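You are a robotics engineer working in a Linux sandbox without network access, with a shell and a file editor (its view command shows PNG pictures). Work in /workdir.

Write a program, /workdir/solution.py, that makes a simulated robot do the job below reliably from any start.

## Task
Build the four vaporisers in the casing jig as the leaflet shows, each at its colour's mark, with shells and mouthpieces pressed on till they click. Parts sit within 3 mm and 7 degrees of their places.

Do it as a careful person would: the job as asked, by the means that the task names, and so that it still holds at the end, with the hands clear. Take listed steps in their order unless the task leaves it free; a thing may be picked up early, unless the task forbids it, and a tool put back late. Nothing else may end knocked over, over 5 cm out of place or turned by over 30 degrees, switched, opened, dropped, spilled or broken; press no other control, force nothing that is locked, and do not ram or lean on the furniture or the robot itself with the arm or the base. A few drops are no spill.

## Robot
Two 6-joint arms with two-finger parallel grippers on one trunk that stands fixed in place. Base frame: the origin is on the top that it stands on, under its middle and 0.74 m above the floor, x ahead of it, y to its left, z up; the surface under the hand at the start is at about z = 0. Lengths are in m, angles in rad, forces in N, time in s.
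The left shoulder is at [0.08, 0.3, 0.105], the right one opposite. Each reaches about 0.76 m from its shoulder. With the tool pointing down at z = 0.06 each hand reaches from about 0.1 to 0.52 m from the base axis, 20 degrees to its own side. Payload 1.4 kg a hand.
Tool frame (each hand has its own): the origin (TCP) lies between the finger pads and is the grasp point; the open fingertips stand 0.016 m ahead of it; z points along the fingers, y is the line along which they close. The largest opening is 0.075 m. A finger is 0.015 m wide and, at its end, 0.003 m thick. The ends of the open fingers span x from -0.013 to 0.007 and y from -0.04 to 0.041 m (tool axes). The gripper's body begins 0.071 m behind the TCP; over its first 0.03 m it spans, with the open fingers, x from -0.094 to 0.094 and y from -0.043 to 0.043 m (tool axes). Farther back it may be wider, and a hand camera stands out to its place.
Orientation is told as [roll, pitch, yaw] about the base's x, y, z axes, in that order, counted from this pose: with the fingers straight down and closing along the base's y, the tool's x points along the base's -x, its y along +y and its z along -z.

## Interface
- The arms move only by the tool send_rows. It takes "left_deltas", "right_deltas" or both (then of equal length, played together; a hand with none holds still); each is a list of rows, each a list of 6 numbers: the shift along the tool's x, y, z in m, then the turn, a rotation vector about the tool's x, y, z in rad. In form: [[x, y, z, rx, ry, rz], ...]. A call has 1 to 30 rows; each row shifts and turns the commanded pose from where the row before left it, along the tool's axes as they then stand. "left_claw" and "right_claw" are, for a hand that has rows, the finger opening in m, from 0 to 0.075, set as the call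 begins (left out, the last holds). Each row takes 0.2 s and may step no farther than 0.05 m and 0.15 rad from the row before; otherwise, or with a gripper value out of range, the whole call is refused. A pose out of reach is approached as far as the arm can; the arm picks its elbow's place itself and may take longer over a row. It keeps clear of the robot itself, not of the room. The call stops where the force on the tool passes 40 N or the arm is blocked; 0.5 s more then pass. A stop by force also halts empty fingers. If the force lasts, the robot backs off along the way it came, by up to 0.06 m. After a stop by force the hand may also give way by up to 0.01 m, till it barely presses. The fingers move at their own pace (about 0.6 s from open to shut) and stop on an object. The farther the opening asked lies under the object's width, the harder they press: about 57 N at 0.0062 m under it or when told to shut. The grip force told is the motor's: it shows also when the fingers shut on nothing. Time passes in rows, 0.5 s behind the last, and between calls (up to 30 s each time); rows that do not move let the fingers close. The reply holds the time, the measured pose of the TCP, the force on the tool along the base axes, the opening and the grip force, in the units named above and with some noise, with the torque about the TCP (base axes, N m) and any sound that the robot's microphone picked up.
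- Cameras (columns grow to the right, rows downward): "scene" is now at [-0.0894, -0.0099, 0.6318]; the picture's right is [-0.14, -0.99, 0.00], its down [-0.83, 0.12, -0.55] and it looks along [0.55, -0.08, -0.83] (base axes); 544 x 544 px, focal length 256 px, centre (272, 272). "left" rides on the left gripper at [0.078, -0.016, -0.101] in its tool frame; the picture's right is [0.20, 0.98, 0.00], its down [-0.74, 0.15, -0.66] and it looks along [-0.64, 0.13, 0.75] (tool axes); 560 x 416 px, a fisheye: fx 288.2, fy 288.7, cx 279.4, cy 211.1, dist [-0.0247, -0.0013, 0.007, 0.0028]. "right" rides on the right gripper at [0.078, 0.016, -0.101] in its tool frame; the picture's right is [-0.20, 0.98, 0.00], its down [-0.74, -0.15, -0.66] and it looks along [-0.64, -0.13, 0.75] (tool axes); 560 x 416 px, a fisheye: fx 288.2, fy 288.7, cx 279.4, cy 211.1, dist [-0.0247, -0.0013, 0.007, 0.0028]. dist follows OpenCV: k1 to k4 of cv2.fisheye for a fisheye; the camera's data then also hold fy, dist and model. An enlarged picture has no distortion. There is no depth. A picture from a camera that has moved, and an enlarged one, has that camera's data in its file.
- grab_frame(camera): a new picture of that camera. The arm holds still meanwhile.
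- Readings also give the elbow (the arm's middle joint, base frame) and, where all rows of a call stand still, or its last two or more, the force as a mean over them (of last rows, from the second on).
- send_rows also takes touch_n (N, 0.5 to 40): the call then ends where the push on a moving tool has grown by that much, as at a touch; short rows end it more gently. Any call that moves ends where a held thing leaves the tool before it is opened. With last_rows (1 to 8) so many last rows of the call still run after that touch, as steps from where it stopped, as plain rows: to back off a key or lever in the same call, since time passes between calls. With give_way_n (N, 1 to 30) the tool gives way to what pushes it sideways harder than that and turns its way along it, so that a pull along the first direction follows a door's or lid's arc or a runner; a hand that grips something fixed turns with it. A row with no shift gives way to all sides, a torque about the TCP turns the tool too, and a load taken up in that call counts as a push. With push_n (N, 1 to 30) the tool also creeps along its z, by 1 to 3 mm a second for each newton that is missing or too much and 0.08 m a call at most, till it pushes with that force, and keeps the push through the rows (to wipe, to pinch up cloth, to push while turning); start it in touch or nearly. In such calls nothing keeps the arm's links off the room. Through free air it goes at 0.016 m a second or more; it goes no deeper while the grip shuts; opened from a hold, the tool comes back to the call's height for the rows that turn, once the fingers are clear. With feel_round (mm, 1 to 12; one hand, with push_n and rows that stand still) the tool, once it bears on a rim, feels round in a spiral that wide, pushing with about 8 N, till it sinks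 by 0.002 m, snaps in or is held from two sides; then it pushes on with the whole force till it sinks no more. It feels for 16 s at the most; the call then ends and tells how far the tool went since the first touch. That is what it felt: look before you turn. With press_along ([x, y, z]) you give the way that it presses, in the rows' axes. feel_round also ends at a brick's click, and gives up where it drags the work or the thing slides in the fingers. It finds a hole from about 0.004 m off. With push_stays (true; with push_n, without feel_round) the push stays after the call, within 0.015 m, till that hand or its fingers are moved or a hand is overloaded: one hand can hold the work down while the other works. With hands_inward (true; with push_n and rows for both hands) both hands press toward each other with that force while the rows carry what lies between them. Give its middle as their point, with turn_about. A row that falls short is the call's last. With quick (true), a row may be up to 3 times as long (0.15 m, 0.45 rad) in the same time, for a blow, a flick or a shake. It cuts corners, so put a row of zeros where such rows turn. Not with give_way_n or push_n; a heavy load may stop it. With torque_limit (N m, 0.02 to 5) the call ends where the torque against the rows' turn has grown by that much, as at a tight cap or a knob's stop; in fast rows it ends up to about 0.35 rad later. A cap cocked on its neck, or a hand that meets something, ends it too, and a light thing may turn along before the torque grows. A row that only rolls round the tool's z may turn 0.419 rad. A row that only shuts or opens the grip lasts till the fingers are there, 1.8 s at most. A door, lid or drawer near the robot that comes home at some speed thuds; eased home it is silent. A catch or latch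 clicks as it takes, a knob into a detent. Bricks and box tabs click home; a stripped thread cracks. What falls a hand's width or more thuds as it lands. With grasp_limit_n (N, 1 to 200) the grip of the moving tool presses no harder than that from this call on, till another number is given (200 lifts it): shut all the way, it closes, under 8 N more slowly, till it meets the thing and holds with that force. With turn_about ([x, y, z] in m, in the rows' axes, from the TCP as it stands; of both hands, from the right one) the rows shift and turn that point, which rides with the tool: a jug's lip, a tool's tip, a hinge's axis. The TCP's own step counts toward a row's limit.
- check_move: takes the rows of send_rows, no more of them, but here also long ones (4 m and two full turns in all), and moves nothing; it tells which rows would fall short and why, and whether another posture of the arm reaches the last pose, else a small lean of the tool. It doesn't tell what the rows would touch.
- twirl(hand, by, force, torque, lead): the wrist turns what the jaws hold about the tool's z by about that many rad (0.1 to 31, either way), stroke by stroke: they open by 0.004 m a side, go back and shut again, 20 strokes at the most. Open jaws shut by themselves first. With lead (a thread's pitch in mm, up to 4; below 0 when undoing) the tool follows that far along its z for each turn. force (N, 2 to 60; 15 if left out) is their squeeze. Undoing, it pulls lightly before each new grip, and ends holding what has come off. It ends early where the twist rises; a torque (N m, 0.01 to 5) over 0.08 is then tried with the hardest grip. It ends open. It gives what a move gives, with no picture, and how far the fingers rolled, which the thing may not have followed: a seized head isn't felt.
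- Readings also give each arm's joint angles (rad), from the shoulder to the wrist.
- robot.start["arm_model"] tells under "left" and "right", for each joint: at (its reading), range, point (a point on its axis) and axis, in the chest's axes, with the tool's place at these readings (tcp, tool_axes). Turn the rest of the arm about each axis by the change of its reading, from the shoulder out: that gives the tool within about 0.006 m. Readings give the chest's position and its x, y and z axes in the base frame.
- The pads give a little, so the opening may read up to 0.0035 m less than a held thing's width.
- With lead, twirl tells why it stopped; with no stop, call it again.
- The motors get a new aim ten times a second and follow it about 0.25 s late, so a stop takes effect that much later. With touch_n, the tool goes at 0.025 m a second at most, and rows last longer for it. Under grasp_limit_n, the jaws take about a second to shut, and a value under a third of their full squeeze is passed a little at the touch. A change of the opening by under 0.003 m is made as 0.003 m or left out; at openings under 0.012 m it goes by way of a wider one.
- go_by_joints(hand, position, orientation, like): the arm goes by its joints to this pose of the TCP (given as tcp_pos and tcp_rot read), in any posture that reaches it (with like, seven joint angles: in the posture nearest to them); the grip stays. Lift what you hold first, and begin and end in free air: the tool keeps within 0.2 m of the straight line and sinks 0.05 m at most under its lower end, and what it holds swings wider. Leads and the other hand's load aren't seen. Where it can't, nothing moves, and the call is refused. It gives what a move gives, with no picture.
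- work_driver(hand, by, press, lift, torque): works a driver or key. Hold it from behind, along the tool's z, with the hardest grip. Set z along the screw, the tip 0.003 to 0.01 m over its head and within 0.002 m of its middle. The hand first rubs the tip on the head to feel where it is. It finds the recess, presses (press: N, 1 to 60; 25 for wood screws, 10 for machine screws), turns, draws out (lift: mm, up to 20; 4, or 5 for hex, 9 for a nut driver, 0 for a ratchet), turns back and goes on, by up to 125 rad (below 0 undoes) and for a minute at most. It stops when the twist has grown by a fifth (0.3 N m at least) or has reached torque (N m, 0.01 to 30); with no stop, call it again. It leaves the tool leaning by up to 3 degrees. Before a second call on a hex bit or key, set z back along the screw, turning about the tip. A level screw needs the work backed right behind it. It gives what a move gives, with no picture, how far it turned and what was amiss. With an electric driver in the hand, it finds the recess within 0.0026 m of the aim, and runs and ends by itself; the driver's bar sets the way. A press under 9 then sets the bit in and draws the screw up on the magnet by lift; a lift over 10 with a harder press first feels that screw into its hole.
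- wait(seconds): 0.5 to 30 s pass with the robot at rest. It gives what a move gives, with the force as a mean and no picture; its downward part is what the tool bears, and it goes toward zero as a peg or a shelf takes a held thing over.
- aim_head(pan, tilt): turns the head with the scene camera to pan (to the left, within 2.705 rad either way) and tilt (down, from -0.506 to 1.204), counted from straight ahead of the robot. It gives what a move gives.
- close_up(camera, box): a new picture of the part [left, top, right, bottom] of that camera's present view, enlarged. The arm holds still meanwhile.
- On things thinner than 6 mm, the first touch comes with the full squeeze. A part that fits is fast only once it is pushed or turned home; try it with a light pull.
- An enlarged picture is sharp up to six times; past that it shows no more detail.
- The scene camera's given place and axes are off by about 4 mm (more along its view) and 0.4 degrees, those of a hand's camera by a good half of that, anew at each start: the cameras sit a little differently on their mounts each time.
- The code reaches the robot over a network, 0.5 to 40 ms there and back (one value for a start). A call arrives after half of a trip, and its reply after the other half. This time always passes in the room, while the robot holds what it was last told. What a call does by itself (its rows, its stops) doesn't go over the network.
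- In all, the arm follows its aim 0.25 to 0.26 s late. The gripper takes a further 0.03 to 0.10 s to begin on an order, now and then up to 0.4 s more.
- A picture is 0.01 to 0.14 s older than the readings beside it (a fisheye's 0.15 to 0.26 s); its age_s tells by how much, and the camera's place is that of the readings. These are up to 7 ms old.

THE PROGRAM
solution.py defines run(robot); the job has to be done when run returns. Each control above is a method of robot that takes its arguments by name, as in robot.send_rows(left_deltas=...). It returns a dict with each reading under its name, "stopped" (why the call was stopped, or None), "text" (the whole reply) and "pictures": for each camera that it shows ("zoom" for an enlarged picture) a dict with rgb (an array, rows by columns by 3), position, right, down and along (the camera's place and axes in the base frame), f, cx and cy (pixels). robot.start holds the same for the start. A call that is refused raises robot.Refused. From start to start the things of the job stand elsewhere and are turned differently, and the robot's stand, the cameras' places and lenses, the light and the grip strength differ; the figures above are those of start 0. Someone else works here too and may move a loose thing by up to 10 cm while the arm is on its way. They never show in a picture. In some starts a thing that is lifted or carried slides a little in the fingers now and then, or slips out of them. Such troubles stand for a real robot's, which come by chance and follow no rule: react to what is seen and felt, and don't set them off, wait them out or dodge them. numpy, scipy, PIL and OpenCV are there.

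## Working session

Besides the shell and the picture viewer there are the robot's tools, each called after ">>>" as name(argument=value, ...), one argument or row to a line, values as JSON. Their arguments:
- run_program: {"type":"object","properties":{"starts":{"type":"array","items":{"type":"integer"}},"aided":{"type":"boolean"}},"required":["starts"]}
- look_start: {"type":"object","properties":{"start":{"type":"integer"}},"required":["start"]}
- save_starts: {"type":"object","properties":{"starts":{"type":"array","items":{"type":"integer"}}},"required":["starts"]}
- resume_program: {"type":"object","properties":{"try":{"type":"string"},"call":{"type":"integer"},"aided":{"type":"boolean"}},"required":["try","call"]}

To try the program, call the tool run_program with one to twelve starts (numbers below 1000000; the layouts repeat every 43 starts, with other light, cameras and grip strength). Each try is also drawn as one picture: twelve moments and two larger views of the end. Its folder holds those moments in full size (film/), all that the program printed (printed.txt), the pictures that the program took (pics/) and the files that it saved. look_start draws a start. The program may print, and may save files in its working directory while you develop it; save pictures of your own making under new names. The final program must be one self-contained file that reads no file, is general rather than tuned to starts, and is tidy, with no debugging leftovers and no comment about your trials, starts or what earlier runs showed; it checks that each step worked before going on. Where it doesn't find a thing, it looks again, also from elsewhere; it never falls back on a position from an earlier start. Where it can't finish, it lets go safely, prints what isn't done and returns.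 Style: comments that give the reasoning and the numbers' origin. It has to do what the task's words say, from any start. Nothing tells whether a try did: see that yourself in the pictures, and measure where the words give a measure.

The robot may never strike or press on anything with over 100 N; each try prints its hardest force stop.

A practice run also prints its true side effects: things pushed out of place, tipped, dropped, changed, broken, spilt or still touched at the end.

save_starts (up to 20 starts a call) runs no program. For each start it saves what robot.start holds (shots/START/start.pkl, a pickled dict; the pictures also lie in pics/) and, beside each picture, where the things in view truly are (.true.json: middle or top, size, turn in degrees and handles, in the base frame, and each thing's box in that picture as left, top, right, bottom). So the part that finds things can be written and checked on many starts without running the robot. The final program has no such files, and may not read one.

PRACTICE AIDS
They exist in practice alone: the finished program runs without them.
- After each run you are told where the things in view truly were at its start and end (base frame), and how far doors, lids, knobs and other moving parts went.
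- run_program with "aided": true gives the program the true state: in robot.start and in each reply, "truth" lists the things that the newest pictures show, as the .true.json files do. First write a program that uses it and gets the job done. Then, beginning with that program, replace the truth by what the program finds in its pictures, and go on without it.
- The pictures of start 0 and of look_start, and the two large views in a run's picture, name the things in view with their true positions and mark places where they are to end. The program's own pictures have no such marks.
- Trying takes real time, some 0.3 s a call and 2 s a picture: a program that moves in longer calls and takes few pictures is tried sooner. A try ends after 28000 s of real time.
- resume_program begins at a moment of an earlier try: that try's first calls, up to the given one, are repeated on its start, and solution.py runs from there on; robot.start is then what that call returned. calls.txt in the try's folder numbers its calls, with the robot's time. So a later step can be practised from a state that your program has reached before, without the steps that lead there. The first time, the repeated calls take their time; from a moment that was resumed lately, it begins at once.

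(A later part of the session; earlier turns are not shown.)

```bash
cd /workdir; cat src/d_view.py src/e_find.py
```

```text
from b_shape import *  # DEV


# ---------------------------------------------------------------------------
# Pictures, and the fit of a shape's pose to the edges in one.
# ---------------------------------------------------------------------------
BENCH_RGB = np.array([0.66, 1.0, 0.85])  # the green mat, in the light that makes white white


def white_balance(rgb, otherwise=np.full(3, 1 / 120)):
    """Gains that bring the mat in this picture to BENCH_RGB; each camera has its own cast."""
    x = rgb.reshape(-1, 3).astype(float)
    r, g, b = x.T
    mat = (g > 1.2 * r) & (g > 1.02 * b) & (b > 1.05 * r) & (g > 40)
    return BENCH_RGB / np.median(x[mat], 0) if mat.mean() > 0.03 else otherwise


def paints_of(colour):
    """How much each balanced colour looks like each paint, from 0 to 1.

    Ratios of the channels hardly change in shade. As (log R/G, log B/G) the mat lies at
    (-0.4, -0.15), red at (1.1, -0.1), yellow at (0.2, -1.3), blue at (-0.55, 0.6), purple
    at (0.45, 0.85) and greys at 0; the ramps lie about halfway between.
    """
    logs = np.log(np.maximum(colour, 0) + np.float32(0.04))
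    a, b = logs[..., 0] - logs[..., 1], logs[..., 2] - logs[..., 1]
    light = logs.max(-1)
    red = ramp(a - np.abs(b), 0.15, 0.45)
    yellow = ramp(-b - np.maximum(a, 0), 0.3, 0.6)
    blue = np.minimum(ramp(b - 0.3 * a, 0.22, 0.5), ramp(-a, 0.0, 0.2))
    purple = np.minimum(np.minimum(ramp(b, 0.18, 0.42), ramp(a, -0.1, 0.1)), ramp(b - 0.5 * a, 0, 0.2))
    rest = np.maximum(1 - red - yellow - blue - purple, 0)
    bench = rest * ramp(-a, 0.16, 0.32) * ramp(light, -1.3, -0.95)
    grey = rest - bench
    return np.stack([bench, red, yellow, blue, purple, grey * ramp(light, -0.75, -0.4),
                     grey * ramp(-light, 0.1, 0.45), grey, light], -1)


def camera_pose(picture):
    u, _, v = np.linalg.svd(np.array([picture[k] for k in ("right", "down", "along")], float).T)
    return pose(u @ v, picture["position"])


class View:
    """A picture with its camera. `C` is the best guess of the camera's true pose."""

    def __init__(self, picture, gains, C=None):
        self.image = picture["rgb"].astype(np.float32) * gains.astype(np.float32)
        self.size = np.array(self.image.shape[1::-1])
        self.f = np.array([picture["f"], picture.get("fy", picture["f"])])
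        self.centre = np.array([picture["cx"], picture["cy"]]) - 0.5  # pixels count from their corner
        self.dist = picture.get("dist")
        self.C = camera_pose(picture) if C is None else C
        self.maps = {}
        self.made_of = picture, gains  # DEV

    def project(self, P):
        """Pixels of points given in the camera's frame."""
        P = np.asarray(P)
        if self.dist is None:
            return P[..., :2] / np.maximum(P[..., 2:], 1e-3) * self.f + self.centre
        r = np.linalg.norm(P[..., :2], axis=-1, keepdims=True) + 1e-12
        t = np.arctan2(r, P[..., 2:])
        t = t * np.polyval([*self.dist[::-1], 1], np.minimum(t, 1.2) ** 2)
        return P[..., :2] * t / r * self.f + self.centre

    def pixels(self, P):
        return self.project(apply(inv(self.C), P))

    def rays(self, uv):
        xy = (np.asarray(uv, float) - self.centre) / self.f
        if self.dist is not None:
            r = np.linalg.norm(xy, axis=-1, keepdims=True) + 1e-12
            t = r
            for _ in range(3):
                t = r / np.polyval([*self.dist[::-1], 1], np.minimum(t, 1.2) ** 2)
            xy = xy * np.tan(np.minimum(t, 1.5)) / r
        return unit(np.concatenate([xy, np.ones_like(xy[..., :1])], -1))

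    def on_plane(self, uv, z):
        d = self.rays(uv) @ self.C[:3, :3].T
        return self.C[:3, 3] + d * (z - self.C[2, 3]) / d[..., 2:]

    def inside(self, uv, margin=0):
        return ((uv >= margin) & (uv <= self.size - 1 - margin)).all(-1)

    def sample(self, uv):
        return cv2.remap(self.image, uv.astype(np.float32), None, cv2.INTER_LINEAR,
                         borderMode=cv2.BORDER_REPLICATE)

    def paint_map(self, step):
        """Paints of the picture shrunk `step` times."""
        if step not in self.maps:
            small = cv2.resize(self.image, None, fx=1 / step, fy=1 / step, interpolation=cv2.INTER_AREA)
            self.maps[step] = paints_of(small if step > 1 else cv2.GaussianBlur(small, (0, 0), 0.7))
        return self.maps[step]


class Outline:
    """The edge points of a shape at pose T (camera frame) that the picture should show.

    Two rays, just either side of each point, tell which paints meet there, and whether
    one of the `others` (shape, pose) hides it. `key` is the paint whose map should step
    down along the normal where `sign` is 1, up where it is -1. With `plain`, any change of
    colour counts too, though less, and edges that no paint tells (`sign` 0) are taken in.
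    """

    def __init__(self, view, shape, T, others=(), most=260, plain=False):
        eye = inv(T)[:3, 3]
        sight = unit(eye - shape.points)
        f1, f2 = (shape.n1 * sight).sum(1), (shape.n2 * sight).sum(1)
        chosen = np.flatnonzero(shape.exact & ((f1 * f2 < 0) | ((f1 > 0) & (f2 > 0) & shape.crease)))
        P = apply(T, shape.points[chosen])
        chosen = chosen[view.inside(view.project(P), 4) & (P[:, 2] > 0.02)]
        if len(chosen) > 2 * most:
            chosen = chosen[np.linspace(0, len(chosen) - 1, 2 * most).astype(int)]
        P = apply(T, shape.points[chosen])
        uv, depth = view.project(P), np.linalg.norm(P, axis=1)
        run = unit(view.project(P + 1e-4 * shape.tangents[chosen] @ T[:3, :3].T) - uv)
        normal = run[:, ::-1] * (1, -1)
        aside = np.maximum(1.5, 0.35 * MM * view.f[0] / depth)[:, None] * normal
        rays = view.rays(np.vstack([uv - aside, uv + aside]))
        own, piece = shape.hit(T, rays)
        paint = np.where(np.isinf(own), BENCH, shape.paints[piece])
        met, depths = own.copy(), np.tile(depth, 2)
        for other, pose_ in others:
            centre = apply(pose_, other.centre)
            near = np.flatnonzero(np.linalg.norm(np.cross(rays, centre), axis=1) < other.radius)
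            if len(near):
                t, piece = other.hit(pose_, rays[near])
                closer = t < met[near]
                met[near[closer]], paint[near[closer]] = t[closer], other.paints[piece[closer]]
        in_front = (met < depths - 4 * MM).reshape(2, -1)
        hidden = in_front.all(0) | (in_front & (met < own).reshape(2, -1)).any(0)
        mine = np.isfinite(own).reshape(2, -1)
        before, after = paint.reshape(2, -1)
        # The more telling paint is the key: a colour before the mat; black is told by lightness.
        rank = np.array([2, 3, 3, 3, 3, 1, 0, 0])
        first = rank[before] + 0.5 * mine[0] >= rank[after] + 0.5 * mine[1]
        key, sign = np.where(first, before, after), np.where(first, 1, -1)
        grey = rank[key] < 3
        key[grey & ((before == BLACK) | (after == BLACK))] = LIGHT
        sign[(before == after) | (grey & ((before == MIXED) | (after == MIXED)))] = 0
        keep = np.flatnonzero(~hidden & mine.any(0) & ((sign != 0) | plain))
        self.points, self.uv, self.normal = shape.points[chosen[keep]], uv[keep], normal[keep]
        self.key, self.sign = key[keep], sign[keep]
        self.view, self.plain = view, plain

    def __len__(self):
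        return len(self.points)

    def move(self, T):
        self.uv = self.view.project(apply(T, self.points))

    def search(self, reach):
        """Offset (px) along each normal to the best edge within reach, and its strength."""
        w = 2 if reach < 5 else int(2 + reach / 5)
        s = np.arange(-reach - w - 1, reach + w + 2)
        line = self.uv[:, None] + s[None, :, None] * self.normal[:, None]
        side = self.normal[:, None, ::-1] * (1, -1)
        colour = sum(self.view.sample(line + k * side) for k in (-1, 0, 1)) / 3
        n = np.arange(len(self))
        levels = np.dstack([paints_of(colour)[n, :, self.key], np.log(np.maximum(colour, 0) + 0.15)])
        total = np.cumsum(np.pad(levels, ((0, 0), (1, 0), (0, 0))), 1)
        at = np.arange(w + 1, len(s) - w - 1)
        steps = (total[:, at] - total[:, at - w] - total[:, at + w + 1] + total[:, at + 1]) / w
        step = np.tanh(1.2 * steps[..., 0] * (self.sign * np.where(self.key == LIGHT, 1.6, 1))[:, None])
        if self.plain:
            step = np.maximum(step, 0) + 0.5 * np.tanh(4 * np.abs(steps[..., 1:]).max(2))
        step *= self.view.inside(line[:, at], 1)
        best = (step * np.exp(-0.5 * (s[at] / (reach + 1.0)) ** 2)).argmax(1)
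        strength, i = step[n, best], at[best]
        # The paint maps are not linear in a blurred edge; its true place is where the
        # colour itself changes fastest.
        window = colour[n[:, None], i[:, None] + np.arange(-3, 4)]
        change = np.diff(window, axis=1) @ unit(window[:, -1] - window[:, 0])[..., None]
        weight = np.maximum(change[..., 0] - 0.4 * change.max(1), 0) + 1e-9
        return s[i] + weight @ np.arange(-2.5, 3) / weight.sum(1), strength

    def slide(self, reach, spread_px=None):
        """The shift of the whole outline (px) that suits the paint maps best, and how well."""
        step = int(np.clip(round(reach / 16), 1, 6))
        maps = self.view.paint_map(step)
        use = np.flatnonzero(self.sign)[::max(1, len(self) // 120)]
        k = np.arange(-(reach // step), reach // step + 1, dtype=np.int32)
        du, dv = (g.ravel() for g in np.meshgrid(k, k))
        score = 0
        for way in (-1, 1):
            u, v = np.round((self.uv[use] + 0.5) / step - 0.5 + way * 1.6 * self.normal[use]).astype(np.int32).T
            values = maps[np.clip(v[:, None] + dv, 0, maps.shape[0] - 1),
                          np.clip(u[:, None] + du, 0, maps.shape[1] - 1), self.key[use, None]]
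            score = score - way * self.sign[use, None] * values
        score = np.clip(score, -1, 1).mean(0)
        best = (score - 0.05 * (du * du + dv * dv) * (step / reach) ** 2).argmax()
        return np.array([du[best], dv[best]]) * step, score[best]


class Fit:
    """Pose T of a shape in the camera's frame, from a guess with covariance `prior`.

    `support` is the share of its outline that is found on an edge, `info` what the picture
    alone tells about the pose (inverse covariance), `count` the number of points in view.
    """

    def __init__(self, view, shape, guess, prior, others=(), slack=3 * MM, start=None, most=260, fine=True):
        self.args = view, shape, guess, prior, others, slack  # DEV
        self.T = guess.copy() if start is None else start.copy()
        self.support, self.sharpness, self.count = 0.0, 0.0, 0
        self.info = np.zeros((6, 6))
        middle = apply(self.T, shape.centre)
        depth = norm(middle) if shape.radius < 0.06 else max(0.6 * norm(middle), 0.1)
        scale = view.f[0] / depth
        reach = int(np.clip(slack * scale, 3, 100))
        if reach > 14:
            outline = Outline(view, shape, self.T, others, most)
            if len(outline) < 12:
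                return
            duv = outline.slide(reach)[0]
            uv = outline.uv.mean(0)
            distance = np.linalg.norm(apply(self.T, outline.points), axis=1).mean()
            self.T[:3, 3] += (view.rays(uv + duv) - view.rays(uv)) * distance
            reach = int(np.clip(reach / 3, 10, 20))
        # Light and shade make an outline look some 0.2 mm larger or smaller all round, which
        # passes for a shift along the line of sight. That share is taken out again at the end.
        swell = np.r_[middle * 0.2 * MM / shape.radius, 0, 0, 0]
        belief = np.linalg.inv(prior + np.outer(swell, swell))
        reaches = [reach] * 2 + [r for r in (12, 8, 5) if r < reach] + [3] * (2 + fine)
        for k, reach in enumerate(reaches):
            plain = fine and k >= 2 and reach <= max(5, MM * scale)  # else any edge nearby would do
            if k % 2 == 0 or k == len(reaches) - 1 or plain > outline.plain:
                outline = Outline(view, shape, self.T, others, most, plain)
            if len(outline) < 12:
                if plain or not fine:
                    return
                continue
            outline.move(self.T)
            offset, strength = outline.search(reach)
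            target = outline.uv + offset[:, None] * outline.normal
            found = ramp(strength, 0.18, 0.45)
            for width in (0.6, 0.35, 0.25):
                P = apply(self.T, outline.points)
                uv = view.project(P)
                slope = np.stack([((view.project(P + 1e-5 * e) - uv) * outline.normal).sum(1)
                                  for e in np.eye(3)], 1) / 1e-5
                J = np.hstack([slope, np.cross(P - self.T[:3, 3], slope)])
                miss = ((target - uv) * outline.normal).sum(1)
                soft = max(reach * width, 0.2 * MM * scale)
                weight = found / (1 + (miss / soft) ** 2) ** 2
                # Neighbouring points share their errors: count them as 40 independent ones,
                # each off by the blur (0.35 px) and the model's own error (0.1 mm).
                weight *= min(1, 40 / len(miss)) / (0.35 ** 2 + (0.1 * MM * scale) ** 2 + 0.1 * (reach - 3))
                info, pull = (J.T * weight) @ J, (J.T * weight) @ miss
                self.T = nudge(self.T, np.linalg.solve(info + belief, pull + belief @ gap(self.T, guess)))
        self.T = nudge(self.T, -swell * (swell @ belief @ gap(guess, self.T)))
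        self.info = info - np.outer(info @ swell, info @ swell) / (1 + swell @ info @ swell)
        self.count = len(outline)
        share = np.where(outline.sign == 0, 0.15, 1)  # a crease shows only in some lights
        self.support = float(np.average(found * (np.abs(miss) < max(1.5, 0.45 * MM * scale)), weights=share))
        self.sharpness = float(np.average(found * np.exp(-(miss / max(0.8, 0.3 * MM * scale)) ** 2), weights=share))
        self.outline, self.miss, self.found = outline, miss, found  # DEV
from c_parts import *  # DEV
from d_view import *  # DEV


def find_jig(view):
    """The jig's pose from a picture of the bench, or None."""
    cell = 3 * MM
    x, y = np.meshgrid(np.arange(0.1, 0.5, cell), np.arange(-0.55, 0.55, cell), indexing="ij")
    uv = view.pixels(np.stack([x, y, np.full_like(x, 6 * MM)], -1))
    flat = paints_of(view.sample(uv)) * view.inside(uv)[..., None]
    best = (0, None)
    for yaw in np.arange(-120, -59, 3) * DEG:
        score = 0
        for k, colour in enumerate(COLOURS):
            for paint, across, size in ((colour, -30, (3, 9)), (BLACK, 16, (2, 12)), (BLACK, -16, (2, 12))):
                d = rz(yaw) @ [(k - 1.5) * 62 * MM, across * MM, 0] / cell
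                mean = cv2.blur(flat[..., paint], size[::-1])
                moved = cv2.warpAffine(mean, np.float32([[1, 0, -d[1]], [0, 1, -d[0]]]), mean.shape[::-1])
                score = score + moved * (1 if paint == colour else 0.25)
        at = np.unravel_index(score.argmax(), score.shape)
        best = max(best, (score[at], (x[at], y[at], yaw)), key=lambda b: b[0])
    if best[0] < 2.2:
        return None
    x, y, yaw = best[1]
    return pose(rz(yaw), (x, y, 0))


def locate(view, shape, guess, prior, others=(), slack=3 * MM, **options):
    """A Fit with poses and covariance in the world's frame; its result is in `world`."""
    back = inv(view.C)
    R = turn6(back[:3, :3])
    fit = Fit(view, shape, back @ guess, R @ prior @ R.T, [(o.shape, back @ o.T) for o in others], slack, **options)
    fit.world = view.C @ fit.T
    return fit


def in_sight(lens, C, P, things):
    """Which points a camera at pose C has in its picture, with none of the things before them."""
    back = inv(C)
    P = apply(back, P)
    rays, depth = unit(P), np.linalg.norm(P, axis=1)
    seen = lens.inside(lens.project(P), 4) & (P[:, 2] > 0.03)
    for thing in things:
        near = np.flatnonzero(seen & (np.linalg.norm(np.cross(rays, apply(back, thing.middle)), axis=1) < thing.shape.radius))
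        if len(near):
            seen[near] = thing.shape.hit(back @ thing.T, rays[near])[0] > depth[near] - 2 * MM
    return seen


def facing(view, core, fit, others):
    """How well a fit has the core's battery on the right side. Turned by half, a core has much the
    same outline, but its blue is then wrong over 0.2 to 0.45 of the battery's area."""
    back, battery = inv(view.C), Shape([p for p in core.shape.pieces if p.paint == BLUE])
    P = apply(fit.T, battery.corners)
    uv = view.project(P)
    margin = 0.25 * np.ptp(uv, axis=0).max()
    grid = np.stack(np.meshgrid(*np.linspace(uv.min(0) - margin, uv.max(0) + margin, 50).T), -1)
    rays, free = view.rays(grid.reshape(-1, 2)), view.inside(grid).ravel()
    depth, piece = core.shape.hit(fit.T, rays)
    drawn = np.isfinite(depth) & (core.shape.paints[piece] == BLUE)
    for other in others:
        behind = np.inf if BLUE in other.shape.paints else norm(P.mean(0))
        free &= other.shape.hit(back @ other.T, rays)[0] >= np.minimum(depth, behind)
    wrong = np.abs(paints_of(view.sample(grid))[..., BLUE].ravel() - drawn)[free].sum()
    return 0.5 * fit.sharpness - wrong / max(np.isfinite(battery.hit(fit.T, rays)[0]).sum(), 1)


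def draw(canvas, view, shape, T, step, corner=(0, 0), label=None):
    """Paints a shape at world pose T into a picture shrunk `step` times, far pieces first."""
    M = inv(view.C) @ T
    eye = inv(M)[:3, 3]
    for piece in sorted(shape.pieces, key=lambda p: -(abs(eye[2] - np.clip(eye[2], *p.span))
                                                      + 0.01 * norm(eye - p.middle))):
        P = apply(M, piece.corners)
        if P[:, 2].min() > 0.01:
            uv = (view.project(P) + 0.5) / step - 0.5 - corner
            hull = cv2.convexHull(np.clip(uv * 16, -1e6, 1e6).astype(np.int32))
            cv2.fillConvexPoly(canvas, hull, int(piece.paint if label is None else label), cv2.LINE_8, 4)


def resting(shape, R, xy, floor=0.0):
    """The pose with turn R that has its middle over xy and its lowest corner on the floor."""
    return pose(R, (*(xy - (R @ shape.centre)[:2]), floor - (shape.corners @ R[2]).min()))


class Search:
    """Looks for parts in a view, by what they would add to a drawing of the things known.

    Each patch of paint that the drawing lacks is compared with every way a missing part
    can lie. The best few are fitted to the edges, and the one that explains most is kept.
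    `flat` things lie under parts; `screens` may hide them; `zone` tells where parts can be.
    With `askew`, parts may also lean on something, as they do after a fall.
    """

    def __init__(self, view, flat, screens, zone, distance, askew=False):
        self.view, self.flat, self.screens, self.zone, self.askew = view, list(flat), list(screens), zone, askew
        self.step = max(1, round(1.3 * MM * view.f[0] / distance))
        self.paints = view.paint_map(self.step)
        self.parts = []

    def floor(self, P):
        """What a part at P most likely stands on: the jig's plate or the bench."""
        x, y, _ = apply(inv(self.flat[0].T), P)
        return PLATE * MM * (JIG.low[0] < x < JIG.high[0] and JIG.low[1] < y < JIG.high[1])

    def gains(self):
        """For each paint, what a pixel gains by being drawn in it instead of as it is."""
        view, size = self.view, self.paints.shape[:2]
        labels, front, blind = (np.zeros(size, np.uint8) for _ in range(3))
        for thing in self.flat + sorted(self.parts, key=lambda t: -norm(t.middle - view.C[:3, 3])):
            draw(labels, view, thing.shape, thing.T, self.step)
        for things, canvas in ((self.parts, front), (self.screens, blind)):
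            for thing in things:
                draw(canvas, view, thing.shape, thing.T, self.step, label=1)
        now = np.take_along_axis(self.paints, labels[..., None], 2)
        gain = self.paints[..., :LIGHT] - now
        # Where a known part is drawn, a new one may as well lie behind it.
        gain[front > 0] = np.maximum(gain[front > 0], -0.15)
        gain[blind > 0] = np.minimum(gain[blind > 0], 0) * 0.3
        return gain

    def patches(self, gain, paint):
        """Box, area and place of each unexplained patch of a paint."""
        mask = cv2.morphologyEx((gain[..., paint] > 0.5).astype(np.uint8), cv2.MORPH_OPEN, np.ones((3, 3)))
        _, _, stats, centres = cv2.connectedComponentsWithStats(mask)
        for (x, y, w, h, area), centre in zip(stats[1:], centres[1:]):
            P = self.view.on_plane((centre + 0.5) * self.step - 0.5, 15 * MM)
            pixel = norm(P - self.view.C[:3, 3]) * self.step / self.view.f[0]
            if 50 < area * (pixel / MM) ** 2 < 9000 and self.zone(P):
                yield (x, y, w, h), area, P

    def template(self, shape, T):
        """A small drawing of the shape, and where its corner lies."""
        uv = (self.view.pixels(apply(T, shape.corners)) + 0.5) / self.step - 0.5
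        corner = np.floor(uv.min(0)).astype(int) - 3
        size = np.minimum(np.ceil(uv.max(0)).astype(int) + 4 - corner, 400)
        canvas = np.zeros(size[::-1], np.uint8)
        draw(canvas, self.view, shape, T, self.step, corner)
        return canvas, corner

    @staticmethod
    def window(gain, corner, size):
        out = np.zeros((size[1], size[0], gain.shape[2]), np.float32)
        low, high = np.maximum(corner, 0), np.minimum(corner + size, gain.shape[1::-1])
        if (high > low).all():
            (a, b), (c, d) = low - corner, high - corner
            out[b:d, a:c] = gain[low[1]:high[1], low[0]:high[0]]
        return out

    def scores(self, gain, part, canvas, low, size):
        """The gain of a drawing at each place in a window, less the same paint just outside it."""
        area = self.window(gain, low, size)
        rim = cv2.dilate((canvas > 0).astype(np.uint8), np.ones((5, 5))) > (canvas > 0)
        layers = [(np.maximum(area[..., part.paint], 0), -0.6 * rim)]
        layers += [(area[..., p], canvas == p) for p in set(part.shape.paints)]
        return sum(cv2.matchTemplate(np.ascontiguousarray(a), b.astype(np.float32), cv2.TM_CCORR) for a, b in layers)

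    def guesses(self, gain, part, box, area):
        """The best place and heading for each way the part can lie on a patch."""
        view, shape = self.view, part.shape
        centre = (np.array(box[:2]) + np.array(box[2:]) / 2) * self.step
        leans = [rx(0)] + [turn(a * DEG) for turn in (rx, ry) for a in (22, -22) if self.askew and part.kind is not CORE]
        for lean, (rest, usual) in itertools.product(leans, part.kind.rests):
            rest = lean @ rest
            half = part.kind.symmetric and abs(rest[2, 2]) > 0.99
            height = resting(shape, rest, np.zeros(2))[2, 3] + (rest @ shape.centre)[2]
            floor = self.floor(view.on_plane(centre, height))
            height += floor
            xy = view.on_plane(centre, height)[:2]
            found = []
            for yaw in np.arange(0, 180 if half else 360, 15) * DEG:
                T = resting(shape, rz(yaw) @ rest, xy, floor)
                canvas, corner = self.template(shape, T)
                if (canvas == part.paint).sum() > 5 * area:
                    continue
                v, u = np.nonzero(canvas == part.paint)
                if len(u) == 0:
                    continue
                # Slide it so that its main paint covers the patch, or any piece of a larger one.
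                play = np.abs(np.array(box[2:]) - (np.ptp(u), np.ptp(v))) // 2 + 4
                low = np.array(box[:2]) + np.array(box[2:]) // 2 - ((u.min() + u.max()) // 2, (v.min() + v.max()) // 2) - play
                scores = self.scores(gain, part, canvas, low, 2 * play + canvas.shape[::-1])
                _, score, _, at = cv2.minMaxLoc(scores)
                moved = view.on_plane(centre + (low + at - corner) * self.step, height)[:2]
                found.append((score * (0.9 + 0.1 * usual), yaw, usual, resting(shape, rz(yaw) @ rest, moved, floor)))
            found.sort(key=lambda f: -f[0])
            other = [f for f in found if abs(wrap(f[1] - found[0][1], np.pi if half else 2 * np.pi)) > 50 * DEG]
            for score, _, usual, T in found[:1] + other[:1]:
                yield score, part, usual, T

    def shading(self, shape, T, canvas, corner):
        """Correlation of the picture's lightness with the rule that tops are light and hollows dark."""
        v, u = np.nonzero(canvas)
        uv = np.stack([u, v], 1) + corner
        uv = uv[((uv >= 0) & (uv < self.paints.shape[1::-1])).all(1)][::max(1, len(uv) // 400)]
        rays = self.view.rays((uv + 0.5) * self.step - 0.5)
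        M = inv(self.view.C) @ T
        depth, piece = shape.hit(M, rays)
        use = np.isfinite(depth) & (shape.paints[piece] == shape.paints[0])
        if use.sum() < 20:
            return 0.0
        P = apply(inv(M), rays[use] * depth[use, None])
        normals = np.stack([shape.distance(P + 1e-5 * e) - shape.distance(P - 1e-5 * e) for e in np.eye(3)], 1)
        model = np.where([shape.pieces[i].dark for i in piece[use]], -0.6, unit(normals) @ T[2, :3])
        light = self.paints[uv[use, 1], uv[use, 0], LIGHT]
        model, light = model - model.mean(), light - light.mean()
        return float(model @ light / np.sqrt((model @ model + 0.02 * len(P)) * (light @ light + 0.005 * len(P))))

    def judge(self, gain, part, usual, T):
        """Fits a guess to the edges. Returns how likely it is beside other readings, how well it
        suits the picture (about 3.4 for a part in plain view, under 2.5 for a false one), and its pose."""
        near = [t for t in self.flat + self.parts + self.screens
                if t in self.screens or norm(t.middle - T[:3, 3]) < t.shape.radius + 0.15]
        loose = 10 if self.askew else 7 if part.kind is CORE and T[2, 2] < 0.9 else 0.7
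        prior = spread([4, 4, loose * 0.6], [loose, loose, 10])
        if self.askew:  # it may lie on top of something, and so be nearer than it was thought
            sight = np.r_[unit(T[:3, 3] - self.view.C[:3, 3]) * 8 * MM, 0, 0, 0]
            prior += np.outer(sight, sight)
        fit = locate(self.view, part.shape, T, prior, near, 4 * MM, most=120, fine=False)
        canvas, corner = self.template(part.shape, fit.world)
        size = np.array(canvas.shape[::-1])
        score = float(self.scores(gain, part, canvas, corner, size)[0, 0])
        if score < 0.2 * max((canvas > 0).sum(), 10) or not self.zone(apply(fit.world, part.shape.centre)):
            return -np.inf, 0.0, T
        match = np.take_along_axis(self.window(self.paints, corner, size), canvas[..., None], 2)[canvas > 0].mean()
        back = inv(self.view.C)
        lines = Outline(self.view, part.shape, fit.T, [(t.shape, back @ t.T) for t in near], 150, plain=True)
        creases = lines.search(1)[1][lines.sign == 0] if len(lines) else []
        suits = (match + fit.support + (np.mean(creases) if len(creases) > 8 else 0.4)
                 + self.shading(part.shape, fit.world, canvas, corner))
        area = score * (self.step * norm(fit.T[:3, 3]) / self.view.f[0] / MM) ** 2
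        return np.log(area) + suits + 0.5 * fit.sharpness + 0.7 * usual, suits, fit.world

    def run(self, missing, known=()):
        """Gives each missing part that is seen its pose; returns those parts."""
        self.parts, missing, readings, found = list(known), list(missing), {}, []
        while missing:
            gain, options = self.gains(), []
            for paint in {part.paint for part in missing}:
                kinds = {p.kind: p for p in missing if p.paint == paint}
                for box, area, _ in self.patches(gain, paint):
                    key = (paint, *box, area)
                    if key not in readings:
                        guesses = sorted((g for p in kinds.values() for g in self.guesses(gain, p, box, area)),
                                         key=lambda g: -g[0])
                        readings[key] = [(*self.judge(gain, *g[1:]), g[1].kind) for g in guesses[:8]
                                         if g[0] > max(0.62 * guesses[0][0], 0.2 * area)]
                    options += [(likely, T, kinds[kind], key) for likely, suits, T, kind in readings[key]
                                if kind in kinds and suits > 2.45]
            if not options:
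                break
            _, T, part, key = max(options, key=lambda option: option[0])
            loose = self.askew or (part.kind is CORE and T[2, 2] < 0.9)
            part.T, part.doubt = T, spread([2.5, 2.5, 3], 4) if loose else spread([2.5, 2.5, 0.7], [1, 1, 5])
            readings[key] = []
            missing.remove(part)
            self.parts.append(part)
            found.append(part)
            # Readings of other patches that this part has just explained are void.
            for key, old in list(readings.items()):
                if any(norm(apply(r[2], r[3].centre) - part.middle) < 0.06 for r in old):
                    del readings[key]
        return found
```

```bash
cd /workdir; cat src/f_arm.py
```

```text
from e_find import *  # DEV

# ---------------------------------------------------------------------------
# The arms. Links and ranges are those of robot.start["arm_model"]; all six joints
# stand at zero with the arm straight up, and functions take stacks of postures.
# ---------------------------------------------------------------------------
AXES = (2, 1, 1, 1, 0, 2)
LINKS = np.array([(0, 0, 0), (20, 0, 0), (0, 0, 264), (-60, 0, 245), (0, 0, 73.9), (0, 0, 0)]) * MM
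FLANGE = shift(44 * MM, 0, 166.4 * MM)
KINK = np.arctan2(60, 245)  # the elbow's angle when the arm is stretched
# Each range is cut short of its stop, and the elbow's of the stretched arm.
LOWEST = np.array([-2.5, -1.45, KINK + 0.25, -1.5, -1.42, -2.0])
HIGHEST = np.array([2.5, 1.95, 2.98, 1.5, 1.42, 2.0])
PARKED = np.array([0, -0.45, 1.3, 0.9, 0, 0])  # folded high over its own foot
# Rough weights (link, place along it in m, kg): only the way they bend the joints counts.
WEIGHTS = ((1, 0.13, 1.2), (2, 0.13, 1.0), (3, 0.05, 0.45), (4, 0.0, 0.4), (5, 0.07, 0.7))
WIDE = 75 * MM
EMPTY = 3 * MM  # the thinnest thing held, a squeezed seal, keeps the jaws 6 mm apart


class Trouble(Exception):
    """A step went wrong in a way that a new look at the bench may mend."""


def link_frames(foot, Q):
    """The pose of each link and, last, of the tool."""
    frames, T = [], foot
    for j, axis in enumerate(AXES):
        a, b = (axis + 1) % 3, (axis + 2) % 3
        M = np.zeros(Q.shape[:-1] + (4, 4)) + shift(*LINKS[j])
        M[..., a, a] = M[..., b, b] = np.cos(Q[..., j])
        M[..., b, a] = np.sin(Q[..., j])
        M[..., a, b] = -M[..., b, a]
        T = T @ M
        frames.append(T)
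    return frames + [T @ FLANGE]


def joints_for(foot, T):
    """The joint angles that put the tool at T; NaN where it is too far."""
    T = inv(foot) @ T
    R = T[..., :3, :3]
    wrist = T[..., :3, 3] - R @ FLANGE[:3, 3]
    swing = np.arctan2(wrist[..., 1], wrist[..., 0])
    c, s = np.cos(swing)[..., None], np.sin(swing)[..., None]
    outward, across = c * R[..., 0, :] + s * R[..., 1, :], c * R[..., 1, :] - s * R[..., 0, :]
    pitch = (np.arctan2(outward[..., 2], R[..., 2, 2]) + 1) % (2 * np.pi) - 1
    x = np.hypot(wrist[..., 0], wrist[..., 1]) - LINKS[1, 0] - LINKS[4, 2] * np.sin(pitch)
    z = wrist[..., 2] - LINKS[4, 2] * np.cos(pitch)
    upper, fore = LINKS[2, 2], norm(LINKS[3])
    cosine = (x * x + z * z - upper ** 2 - fore ** 2) / (2 * upper * fore)
    bend = np.arccos(np.where(np.abs(cosine) <= 1, cosine, np.nan))
    shoulder = np.arctan2(x, z) - np.arctan2(fore * np.sin(bend), upper + fore * np.cos(bend))
    return np.stack([swing, shoulder, bend + KINK, pitch - shoulder - bend - KINK,
                     -np.arcsin(np.clip(across[..., 2], -1, 1)), np.arctan2(across[..., 0], across[..., 1])], -1)


def gravity_torques(Q):
    """What the arm's weight puts on the four middle joints (N m)."""
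    frames = link_frames(np.eye(4), Q)
    torques = np.zeros(Q.shape[:-1] + (4,))
    for link, along, mass in WEIGHTS:
        for j in range(1, min(link, 4) + 1):
            lever = frames[link][..., :3, 3] + along * frames[link][..., :3, 2] - frames[j][..., :3, 3]
            axis = frames[j][..., :3, AXES[j]]
            torques[..., j - 1] += 9.81 * mass * (lever[..., 0] * axis[..., 1] - lever[..., 1] * axis[..., 0])
    return torques


def levers(frames, P):
    """For each joint, the torque that a unit of force at point P puts on it, as a row."""
    return np.stack([np.cross(F[..., :3, axis], P - F[..., :3, 3]) for F, axis in zip(frames, AXES)], -2)


def between(A, B, step, turn=0.1):
    """Poses on the straight way from A to B, without A."""
    d = gap(A, B)
    n = max(1, int(np.ceil(max(norm(d[:3]) / step, norm(d[3:]) / turn))))
    return [nudge(A, d * k / n) for k in range(1, n + 1)]


class Arm:
    """One arm, with what its camera has taught about where its readings are wrong.

    `errors` holds the nudge of the foot (6), the joints' offsets (6), the give of the four
    middle joints under the arm's weight (4) and the nudge of the camera on its mount (6);
    `doubt` is their covariance. Postures and poses are true ones unless called readings.
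    """

    # The offsets give the 2 to 6 degrees that the hand is said to be off; most of it is in the wrist.
    DOUBT = np.diag(np.r_[np.array([6, 6, 3]) * MM, np.array([0.4, 0.4, 0.6, 1, 1, 1.2, 3, 3, 3]) * DEG,
                          np.array([0.04, 0.04, 0.2, 0.5]) * DEG, [2.5 * MM] * 3, [0.3 * DEG] * 3] ** 2)
    GIVE = np.array([0.05, 0.05, 0.35, 0.9]) * DEG  # per N m, seen as the camera's sag over many postures
    # N m per rad: from the force read against the command's lead, with the fingers on the bench.
    STIFFNESS = np.array([300, 260, 300, 13, 13, 10])
    REST = spread(0.7, 0.2)  # what this model leaves unexplained

    def __init__(self, robot, hand):
        self.robot, self.hand, self.reply = robot, hand, robot.start
        self.side = 1 if hand == "left" else -1
        self.errors, self.doubt = np.r_[np.zeros(12), self.GIVE, np.zeros(6)], self.DOUBT.copy()
        self.read_foot = shift(0.06, 0.3 * self.side, 0.105)
        picture = robot.start["pictures"][hand]
        self.gains = white_balance(picture["rgb"])
        self.lens = View(picture, self.gains)
        self.told_mount = inv(self.reading) @ self.lens.C
        self.aim = self.reading  # the commanded pose, by dead reckoning
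        self.free_lead = np.zeros(6)
        self.opening = WIDE
        self.held = self.load = None  # the part in the fingers, and its shape as they squeeze it
        self.gripped = self.in_hand = None  # its pose in the tool's frame, as it was gripped and as last seen
        self.sounds, self.calibrated = [], False

    def read(self, name):
        return self.reply[f"{self.hand}_{name}"]

    @property
    def reading(self):
        roll, pitch, yaw = self.read("tcp_rot")
        return pose(rz(yaw) @ ry(pitch) @ rx(roll) @ DOWN, self.read("tcp_pos"))

    @property
    def force(self):
        return np.array(self.reply.get(f"{self.hand}_mean force", self.read("ft_force")))

    @property
    def foot(self):
        return nudge(self.read_foot, self.errors[:6])

    @property
    def mount(self):
        return nudge(self.told_mount, self.errors[16:])

    @property
    def posture(self):
        Q = joints_for(self.read_foot, self.reading)
        return Q + self.bend(Q, self.errors)

    @property
    def tool(self):
        return link_frames(self.foot, self.posture)[-1]

    @property
    def carried(self):
        """The pose of the held part."""
        return self.tool @ self.in_hand

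    @staticmethod
    def bend(Q, errors):
        """True joint angles less their readings."""
        bend = np.zeros(Q.shape) + errors[6:12]
        bend[..., 1:5] += errors[12:16] * gravity_torques(Q)
        return bend

    def camera(self, errors=None, Q=None):
        """The camera's pose, at the present or other joint readings."""
        errors = self.errors if errors is None else errors
        Q = joints_for(self.read_foot, self.reading) if Q is None else Q
        tool = link_frames(nudge(self.read_foot, errors[:6]), Q + self.bend(Q, errors))[-1]
        return tool @ nudge(self.told_mount, errors[16:])

    def as_read(self, Q):
        return Q - self.bend(Q - self.bend(Q, self.errors), self.errors)

    def strain(self, Q):
        """0 for a posture well inside the joints' ranges, up to 1 at their ends, inf beyond."""
        Q = Q - self.errors[6:12]
        spare = np.minimum(Q - LOWEST, HIGHEST - Q).min(-1)
        return np.where(spare > 0, ramp(-spare, -0.25, 0) ** 2, np.inf)

    # -- Moving ---------------------------------------------------------------

    def send(self, poses, opening=None, **options):
        """Commands the poses one per row; returns why the arm stopped short, or None."""
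        if opening is not None:
            self.opening = float(np.clip(opening, 0, WIDE))
            options[f"{self.hand}_claw"] = self.opening
        for first in range(0, len(poses), 30):
            start, chunk = self.aim, poses[first:first + 30]
            steps = [inv(A) @ B for A, B in zip([start, *chunk], chunk)]
            rows = [[float(x) for x in (*D[:3, 3], *rotvec(D[:3, :3]))] for D in steps]
            self.reply = self.robot.send_rows(**{f"{self.hand}_deltas": rows}, **options)
            self.aim, text = chunk[-1], self.reply["text"]
            self.sounds += [word for word in ("snap", "click", "thud") if word in text]
            dev.reply(self)  # DEV
            why = self.reply["stopped"] or ("out of reach" if "out of reach" in text else None)
            if why and "row's line" in text:
                way = gap(start, self.aim)
                share = (self.reading - start)[:3, 3] @ way[:3] / (way[:3] @ way[:3] + 1e-12)
                self.aim = nudge(start, way * min(share, 1))
            elif why or "push_n" in options:
                self.aim = self.reading
            if self.held and ("left the tool" in text or self.read("gripper_width") < EMPTY):
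                part, self.held = self.held, None
                part.lose(apply(self.tool @ self.in_hand, part.shape.centre))
                raise Trouble(f"the {part.name} slipped out of the {self.hand} hand")
            if why:
                return why
        return None

    def stay(self, rows=1, opening=None, **options):
        return self.send([self.aim] * rows, opening, **options)

    def follow(self, path, opening=None):
        """Goes through true postures, one per row."""
        lag = gap(self.aim, self.reading)
        if norm(lag[:3]) > 4 * MM or norm(lag[3:]) > 1.5 * DEG:  # more than friction explains
            self.aim = self.reading
        poses = [self.aim]
        for T in link_frames(self.read_foot, self.as_read(np.array(path)))[-1]:
            poses += between(poses[-1], T, 0.049, 0.148)
        why = self.send(poses[1:] + poses[-1:], opening)
        if why:
            raise Trouble(f"the {self.hand} arm stopped on its way: {why}")

    def reading_for(self, T):
        Q = joints_for(self.foot, T)
        if np.isnan(Q).any():
            raise Trouble(f"the {self.hand} arm is too short")
        return link_frames(self.read_foot, self.as_read(Q))[-1]

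    def line(self, *stops, start=None, step=12 * MM, opening=None, rest=0, **options):
        """Goes straight from stop to stop. The command keeps its present lead over the tool, which
        counts as being at `start` if that is given: so it does not pull at what guides it."""
        poses, start = [self.aim], self.reading if start is None else self.reading_for(start)
        for T in stops:
            poses += between(poses[-1], nudge(self.aim, gap(start, self.reading_for(T))), step)
        return self.send(poses[1:] + poses[-1:] * rest, opening, **options)

    def bear(self, point, newtons):
        """Presses down harder on a point by so much, without pushing it sideways.

        Each joint is a spring, so its command has to lead by its torque over its stiffness.
        """
        Q = joints_for(self.read_foot, self.reading)
        torques = -newtons * levers(link_frames(self.foot, self.posture), point)[:, 2]
        lead = gap(self.reading, link_frames(self.read_foot, Q + torques / self.STIFFNESS)[-1])
        poses = between(self.aim, nudge(self.aim, lead), 2 * MM)
        return self.send(poses + poses[-1:])

    def ease(self):
        """Takes the push off: the command goes back to the lead that it had in free air."""
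        return self.send(between(self.aim, nudge(self.reading, self.free_lead), 4 * MM))

    def sink(self, T, depths, limit=3.5):
        """From pose T, goes down to each depth in turn till it meets something; True if it has.

        The arm gives by about 4 N for each mm, so short steps keep the touch gentle. The robot's
        own stop at a touch is fooled by the joints' friction, and shifts the hand sideways.
        """
        for above, depth in zip([0, *depths], depths):
            guard = dict(touch_n=12) if depth - above > 4 * MM else {}
            why = self.line(shift(z=-depth) @ T, start=shift(z=-above) @ T, step=5 * MM if guard else 1.3 * MM, **guard)
            dev.say("      sink %.1f" % (depth / MM), dev.six(gap(T, self.tool)), self.force)  # DEV
            if why or self.force[2] > limit:
                return True
        return False

    def settle(self, T, near=0.5 * MM, tries=3):
        """Friction leaves each move off by about 0.5 mm, at random: tries again till it is near."""
        for _ in range(tries):
            off = gap(self.tool, T) * [1, 1, 0.6, 1, 1, 1]
            if norm(off[:3]) < near and norm(off[3:]) < 0.7 * DEG:
                break
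            self.line(T)
        self.free_lead = gap(self.reading, self.aim)

    # -- Looking --------------------------------------------------------------

    def look(self, points=None, margin=0.0):
        """A picture that holds the points with a margin, enlarged if they allow it."""
        C, side = self.camera(), np.inf
        if points is not None:
            P = apply(inv(C), points)
            uv = self.lens.project(P)
            side = max(np.ptp(uv, axis=0).max() + 2 * margin * self.lens.f[0] / norm(P.mean(0)), 100)
        if side > self.lens.size.min():
            picture = self.robot.grab_frame(camera=self.hand)["pictures"][self.hand]
        else:
            low = np.clip((uv.min(0) + uv.max(0) - side) / 2, 0, self.lens.size - side)
            box = [float(x) for x in (*low, *(low + side))]
            picture = self.robot.close_up(camera=self.hand, box=box)["pictures"]["zoom"]
        self.gains = white_balance(picture["rgb"], self.gains)
        return View(picture, self.gains, C)

    def screens(self):
        """The fingers and what they hold, as things that hide others from the camera."""
        things = [Thing("fingers", fingers_shape(round(self.read("gripper_width"), 4)), self.tool)]
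        return things + ([Thing("load", self.load, self.carried)] if self.held else [])

    def slopes(self, seen):
        """How a pose in the camera's frame, seen(errors), changes with each of the errors."""
        now = seen(self.errors)
        return np.stack([gap(now, seen(self.errors + 1e-5 * e)) for e in np.eye(len(self.errors))], 1) / 1e-5

    def learn(self, slopes, prior, guess, fit):
        """A Kalman step on the errors, from a fit that began at guess +- prior."""
        lever = self.doubt @ slopes.T
        self.errors = self.errors + lever @ np.linalg.solve(prior, gap(guess, fit.T))
        self.doubt = self.doubt - lever @ np.linalg.solve(np.eye(6) + fit.info @ prior, fit.info) @ lever.T
        self.doubt = (self.doubt + self.doubt.T) / 2
        self.doubt[:16, :16] += 5e-4 * self.DOUBT[:16, :16]  # never grow too sure of a rough model

    def learn_mount(self):
        """Finds the camera's place on the hand from the fingers' outline; True if that worked."""
        fingers = self.screens()[0]
        view = self.look(apply(fingers.T, np.vstack([p.corners for p in fingers.shape.pieces[1::3]])), 22 * MM)
        slopes = self.slopes(lambda errors: inv(nudge(self.told_mount, errors[16:])))
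        guess, prior = inv(self.mount), slopes @ self.doubt @ slopes.T + spread(0.2, 0.1)
        slack = 1.5 * MM + 3 * np.sqrt(prior[0, 0])
        fit = Fit(view, fingers.shape, guess, prior, slack=slack)
        dev.fit(view, fit, "fingers")  # DEV
        if fit.support > 0.6:
            self.learn(slopes, prior, guess, fit)
        return fit.support > 0.6

    def find(self, view, shape, T, doubt, others, trust=0.65):
        """Fits a thing that is believed at T +- doubt, and learns from it if the fit is good.

        The result's `world` is where this arm has to go to meet the thing, its own errors
        included, and `doubt` the covariance of that.
        """
        Q = joints_for(self.read_foot, self.reading)
        slopes = self.slopes(lambda errors: inv(self.camera(errors, Q)) @ T)
        back = inv(self.camera())
        R = turn6(back[:3, :3])
        guess, prior = back @ T, slopes @ self.doubt @ slopes.T + self.REST + R @ doubt @ R.T
        slack = 1.5 * MM + 2.5 * np.sqrt(prior[0, 0] + prior[1, 1])
        others = [(o.shape, back @ o.T) for o in list(others) + self.screens()]
        fit = Fit(view, shape, guess, prior, others, slack)
        off = gap(guess, fit.T)
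        fit.surprise = float(np.sqrt(off @ np.linalg.solve(prior, off)))
        if fit.support > trust and fit.count > 40 and fit.surprise < 5:
            self.learn(slopes, prior, guess, fit)
        view.C = self.camera()
        fit.world = view.C @ fit.T
        fit.doubt = R.T @ np.linalg.inv(fit.info + np.linalg.inv(prior)) @ R
        return fit
```

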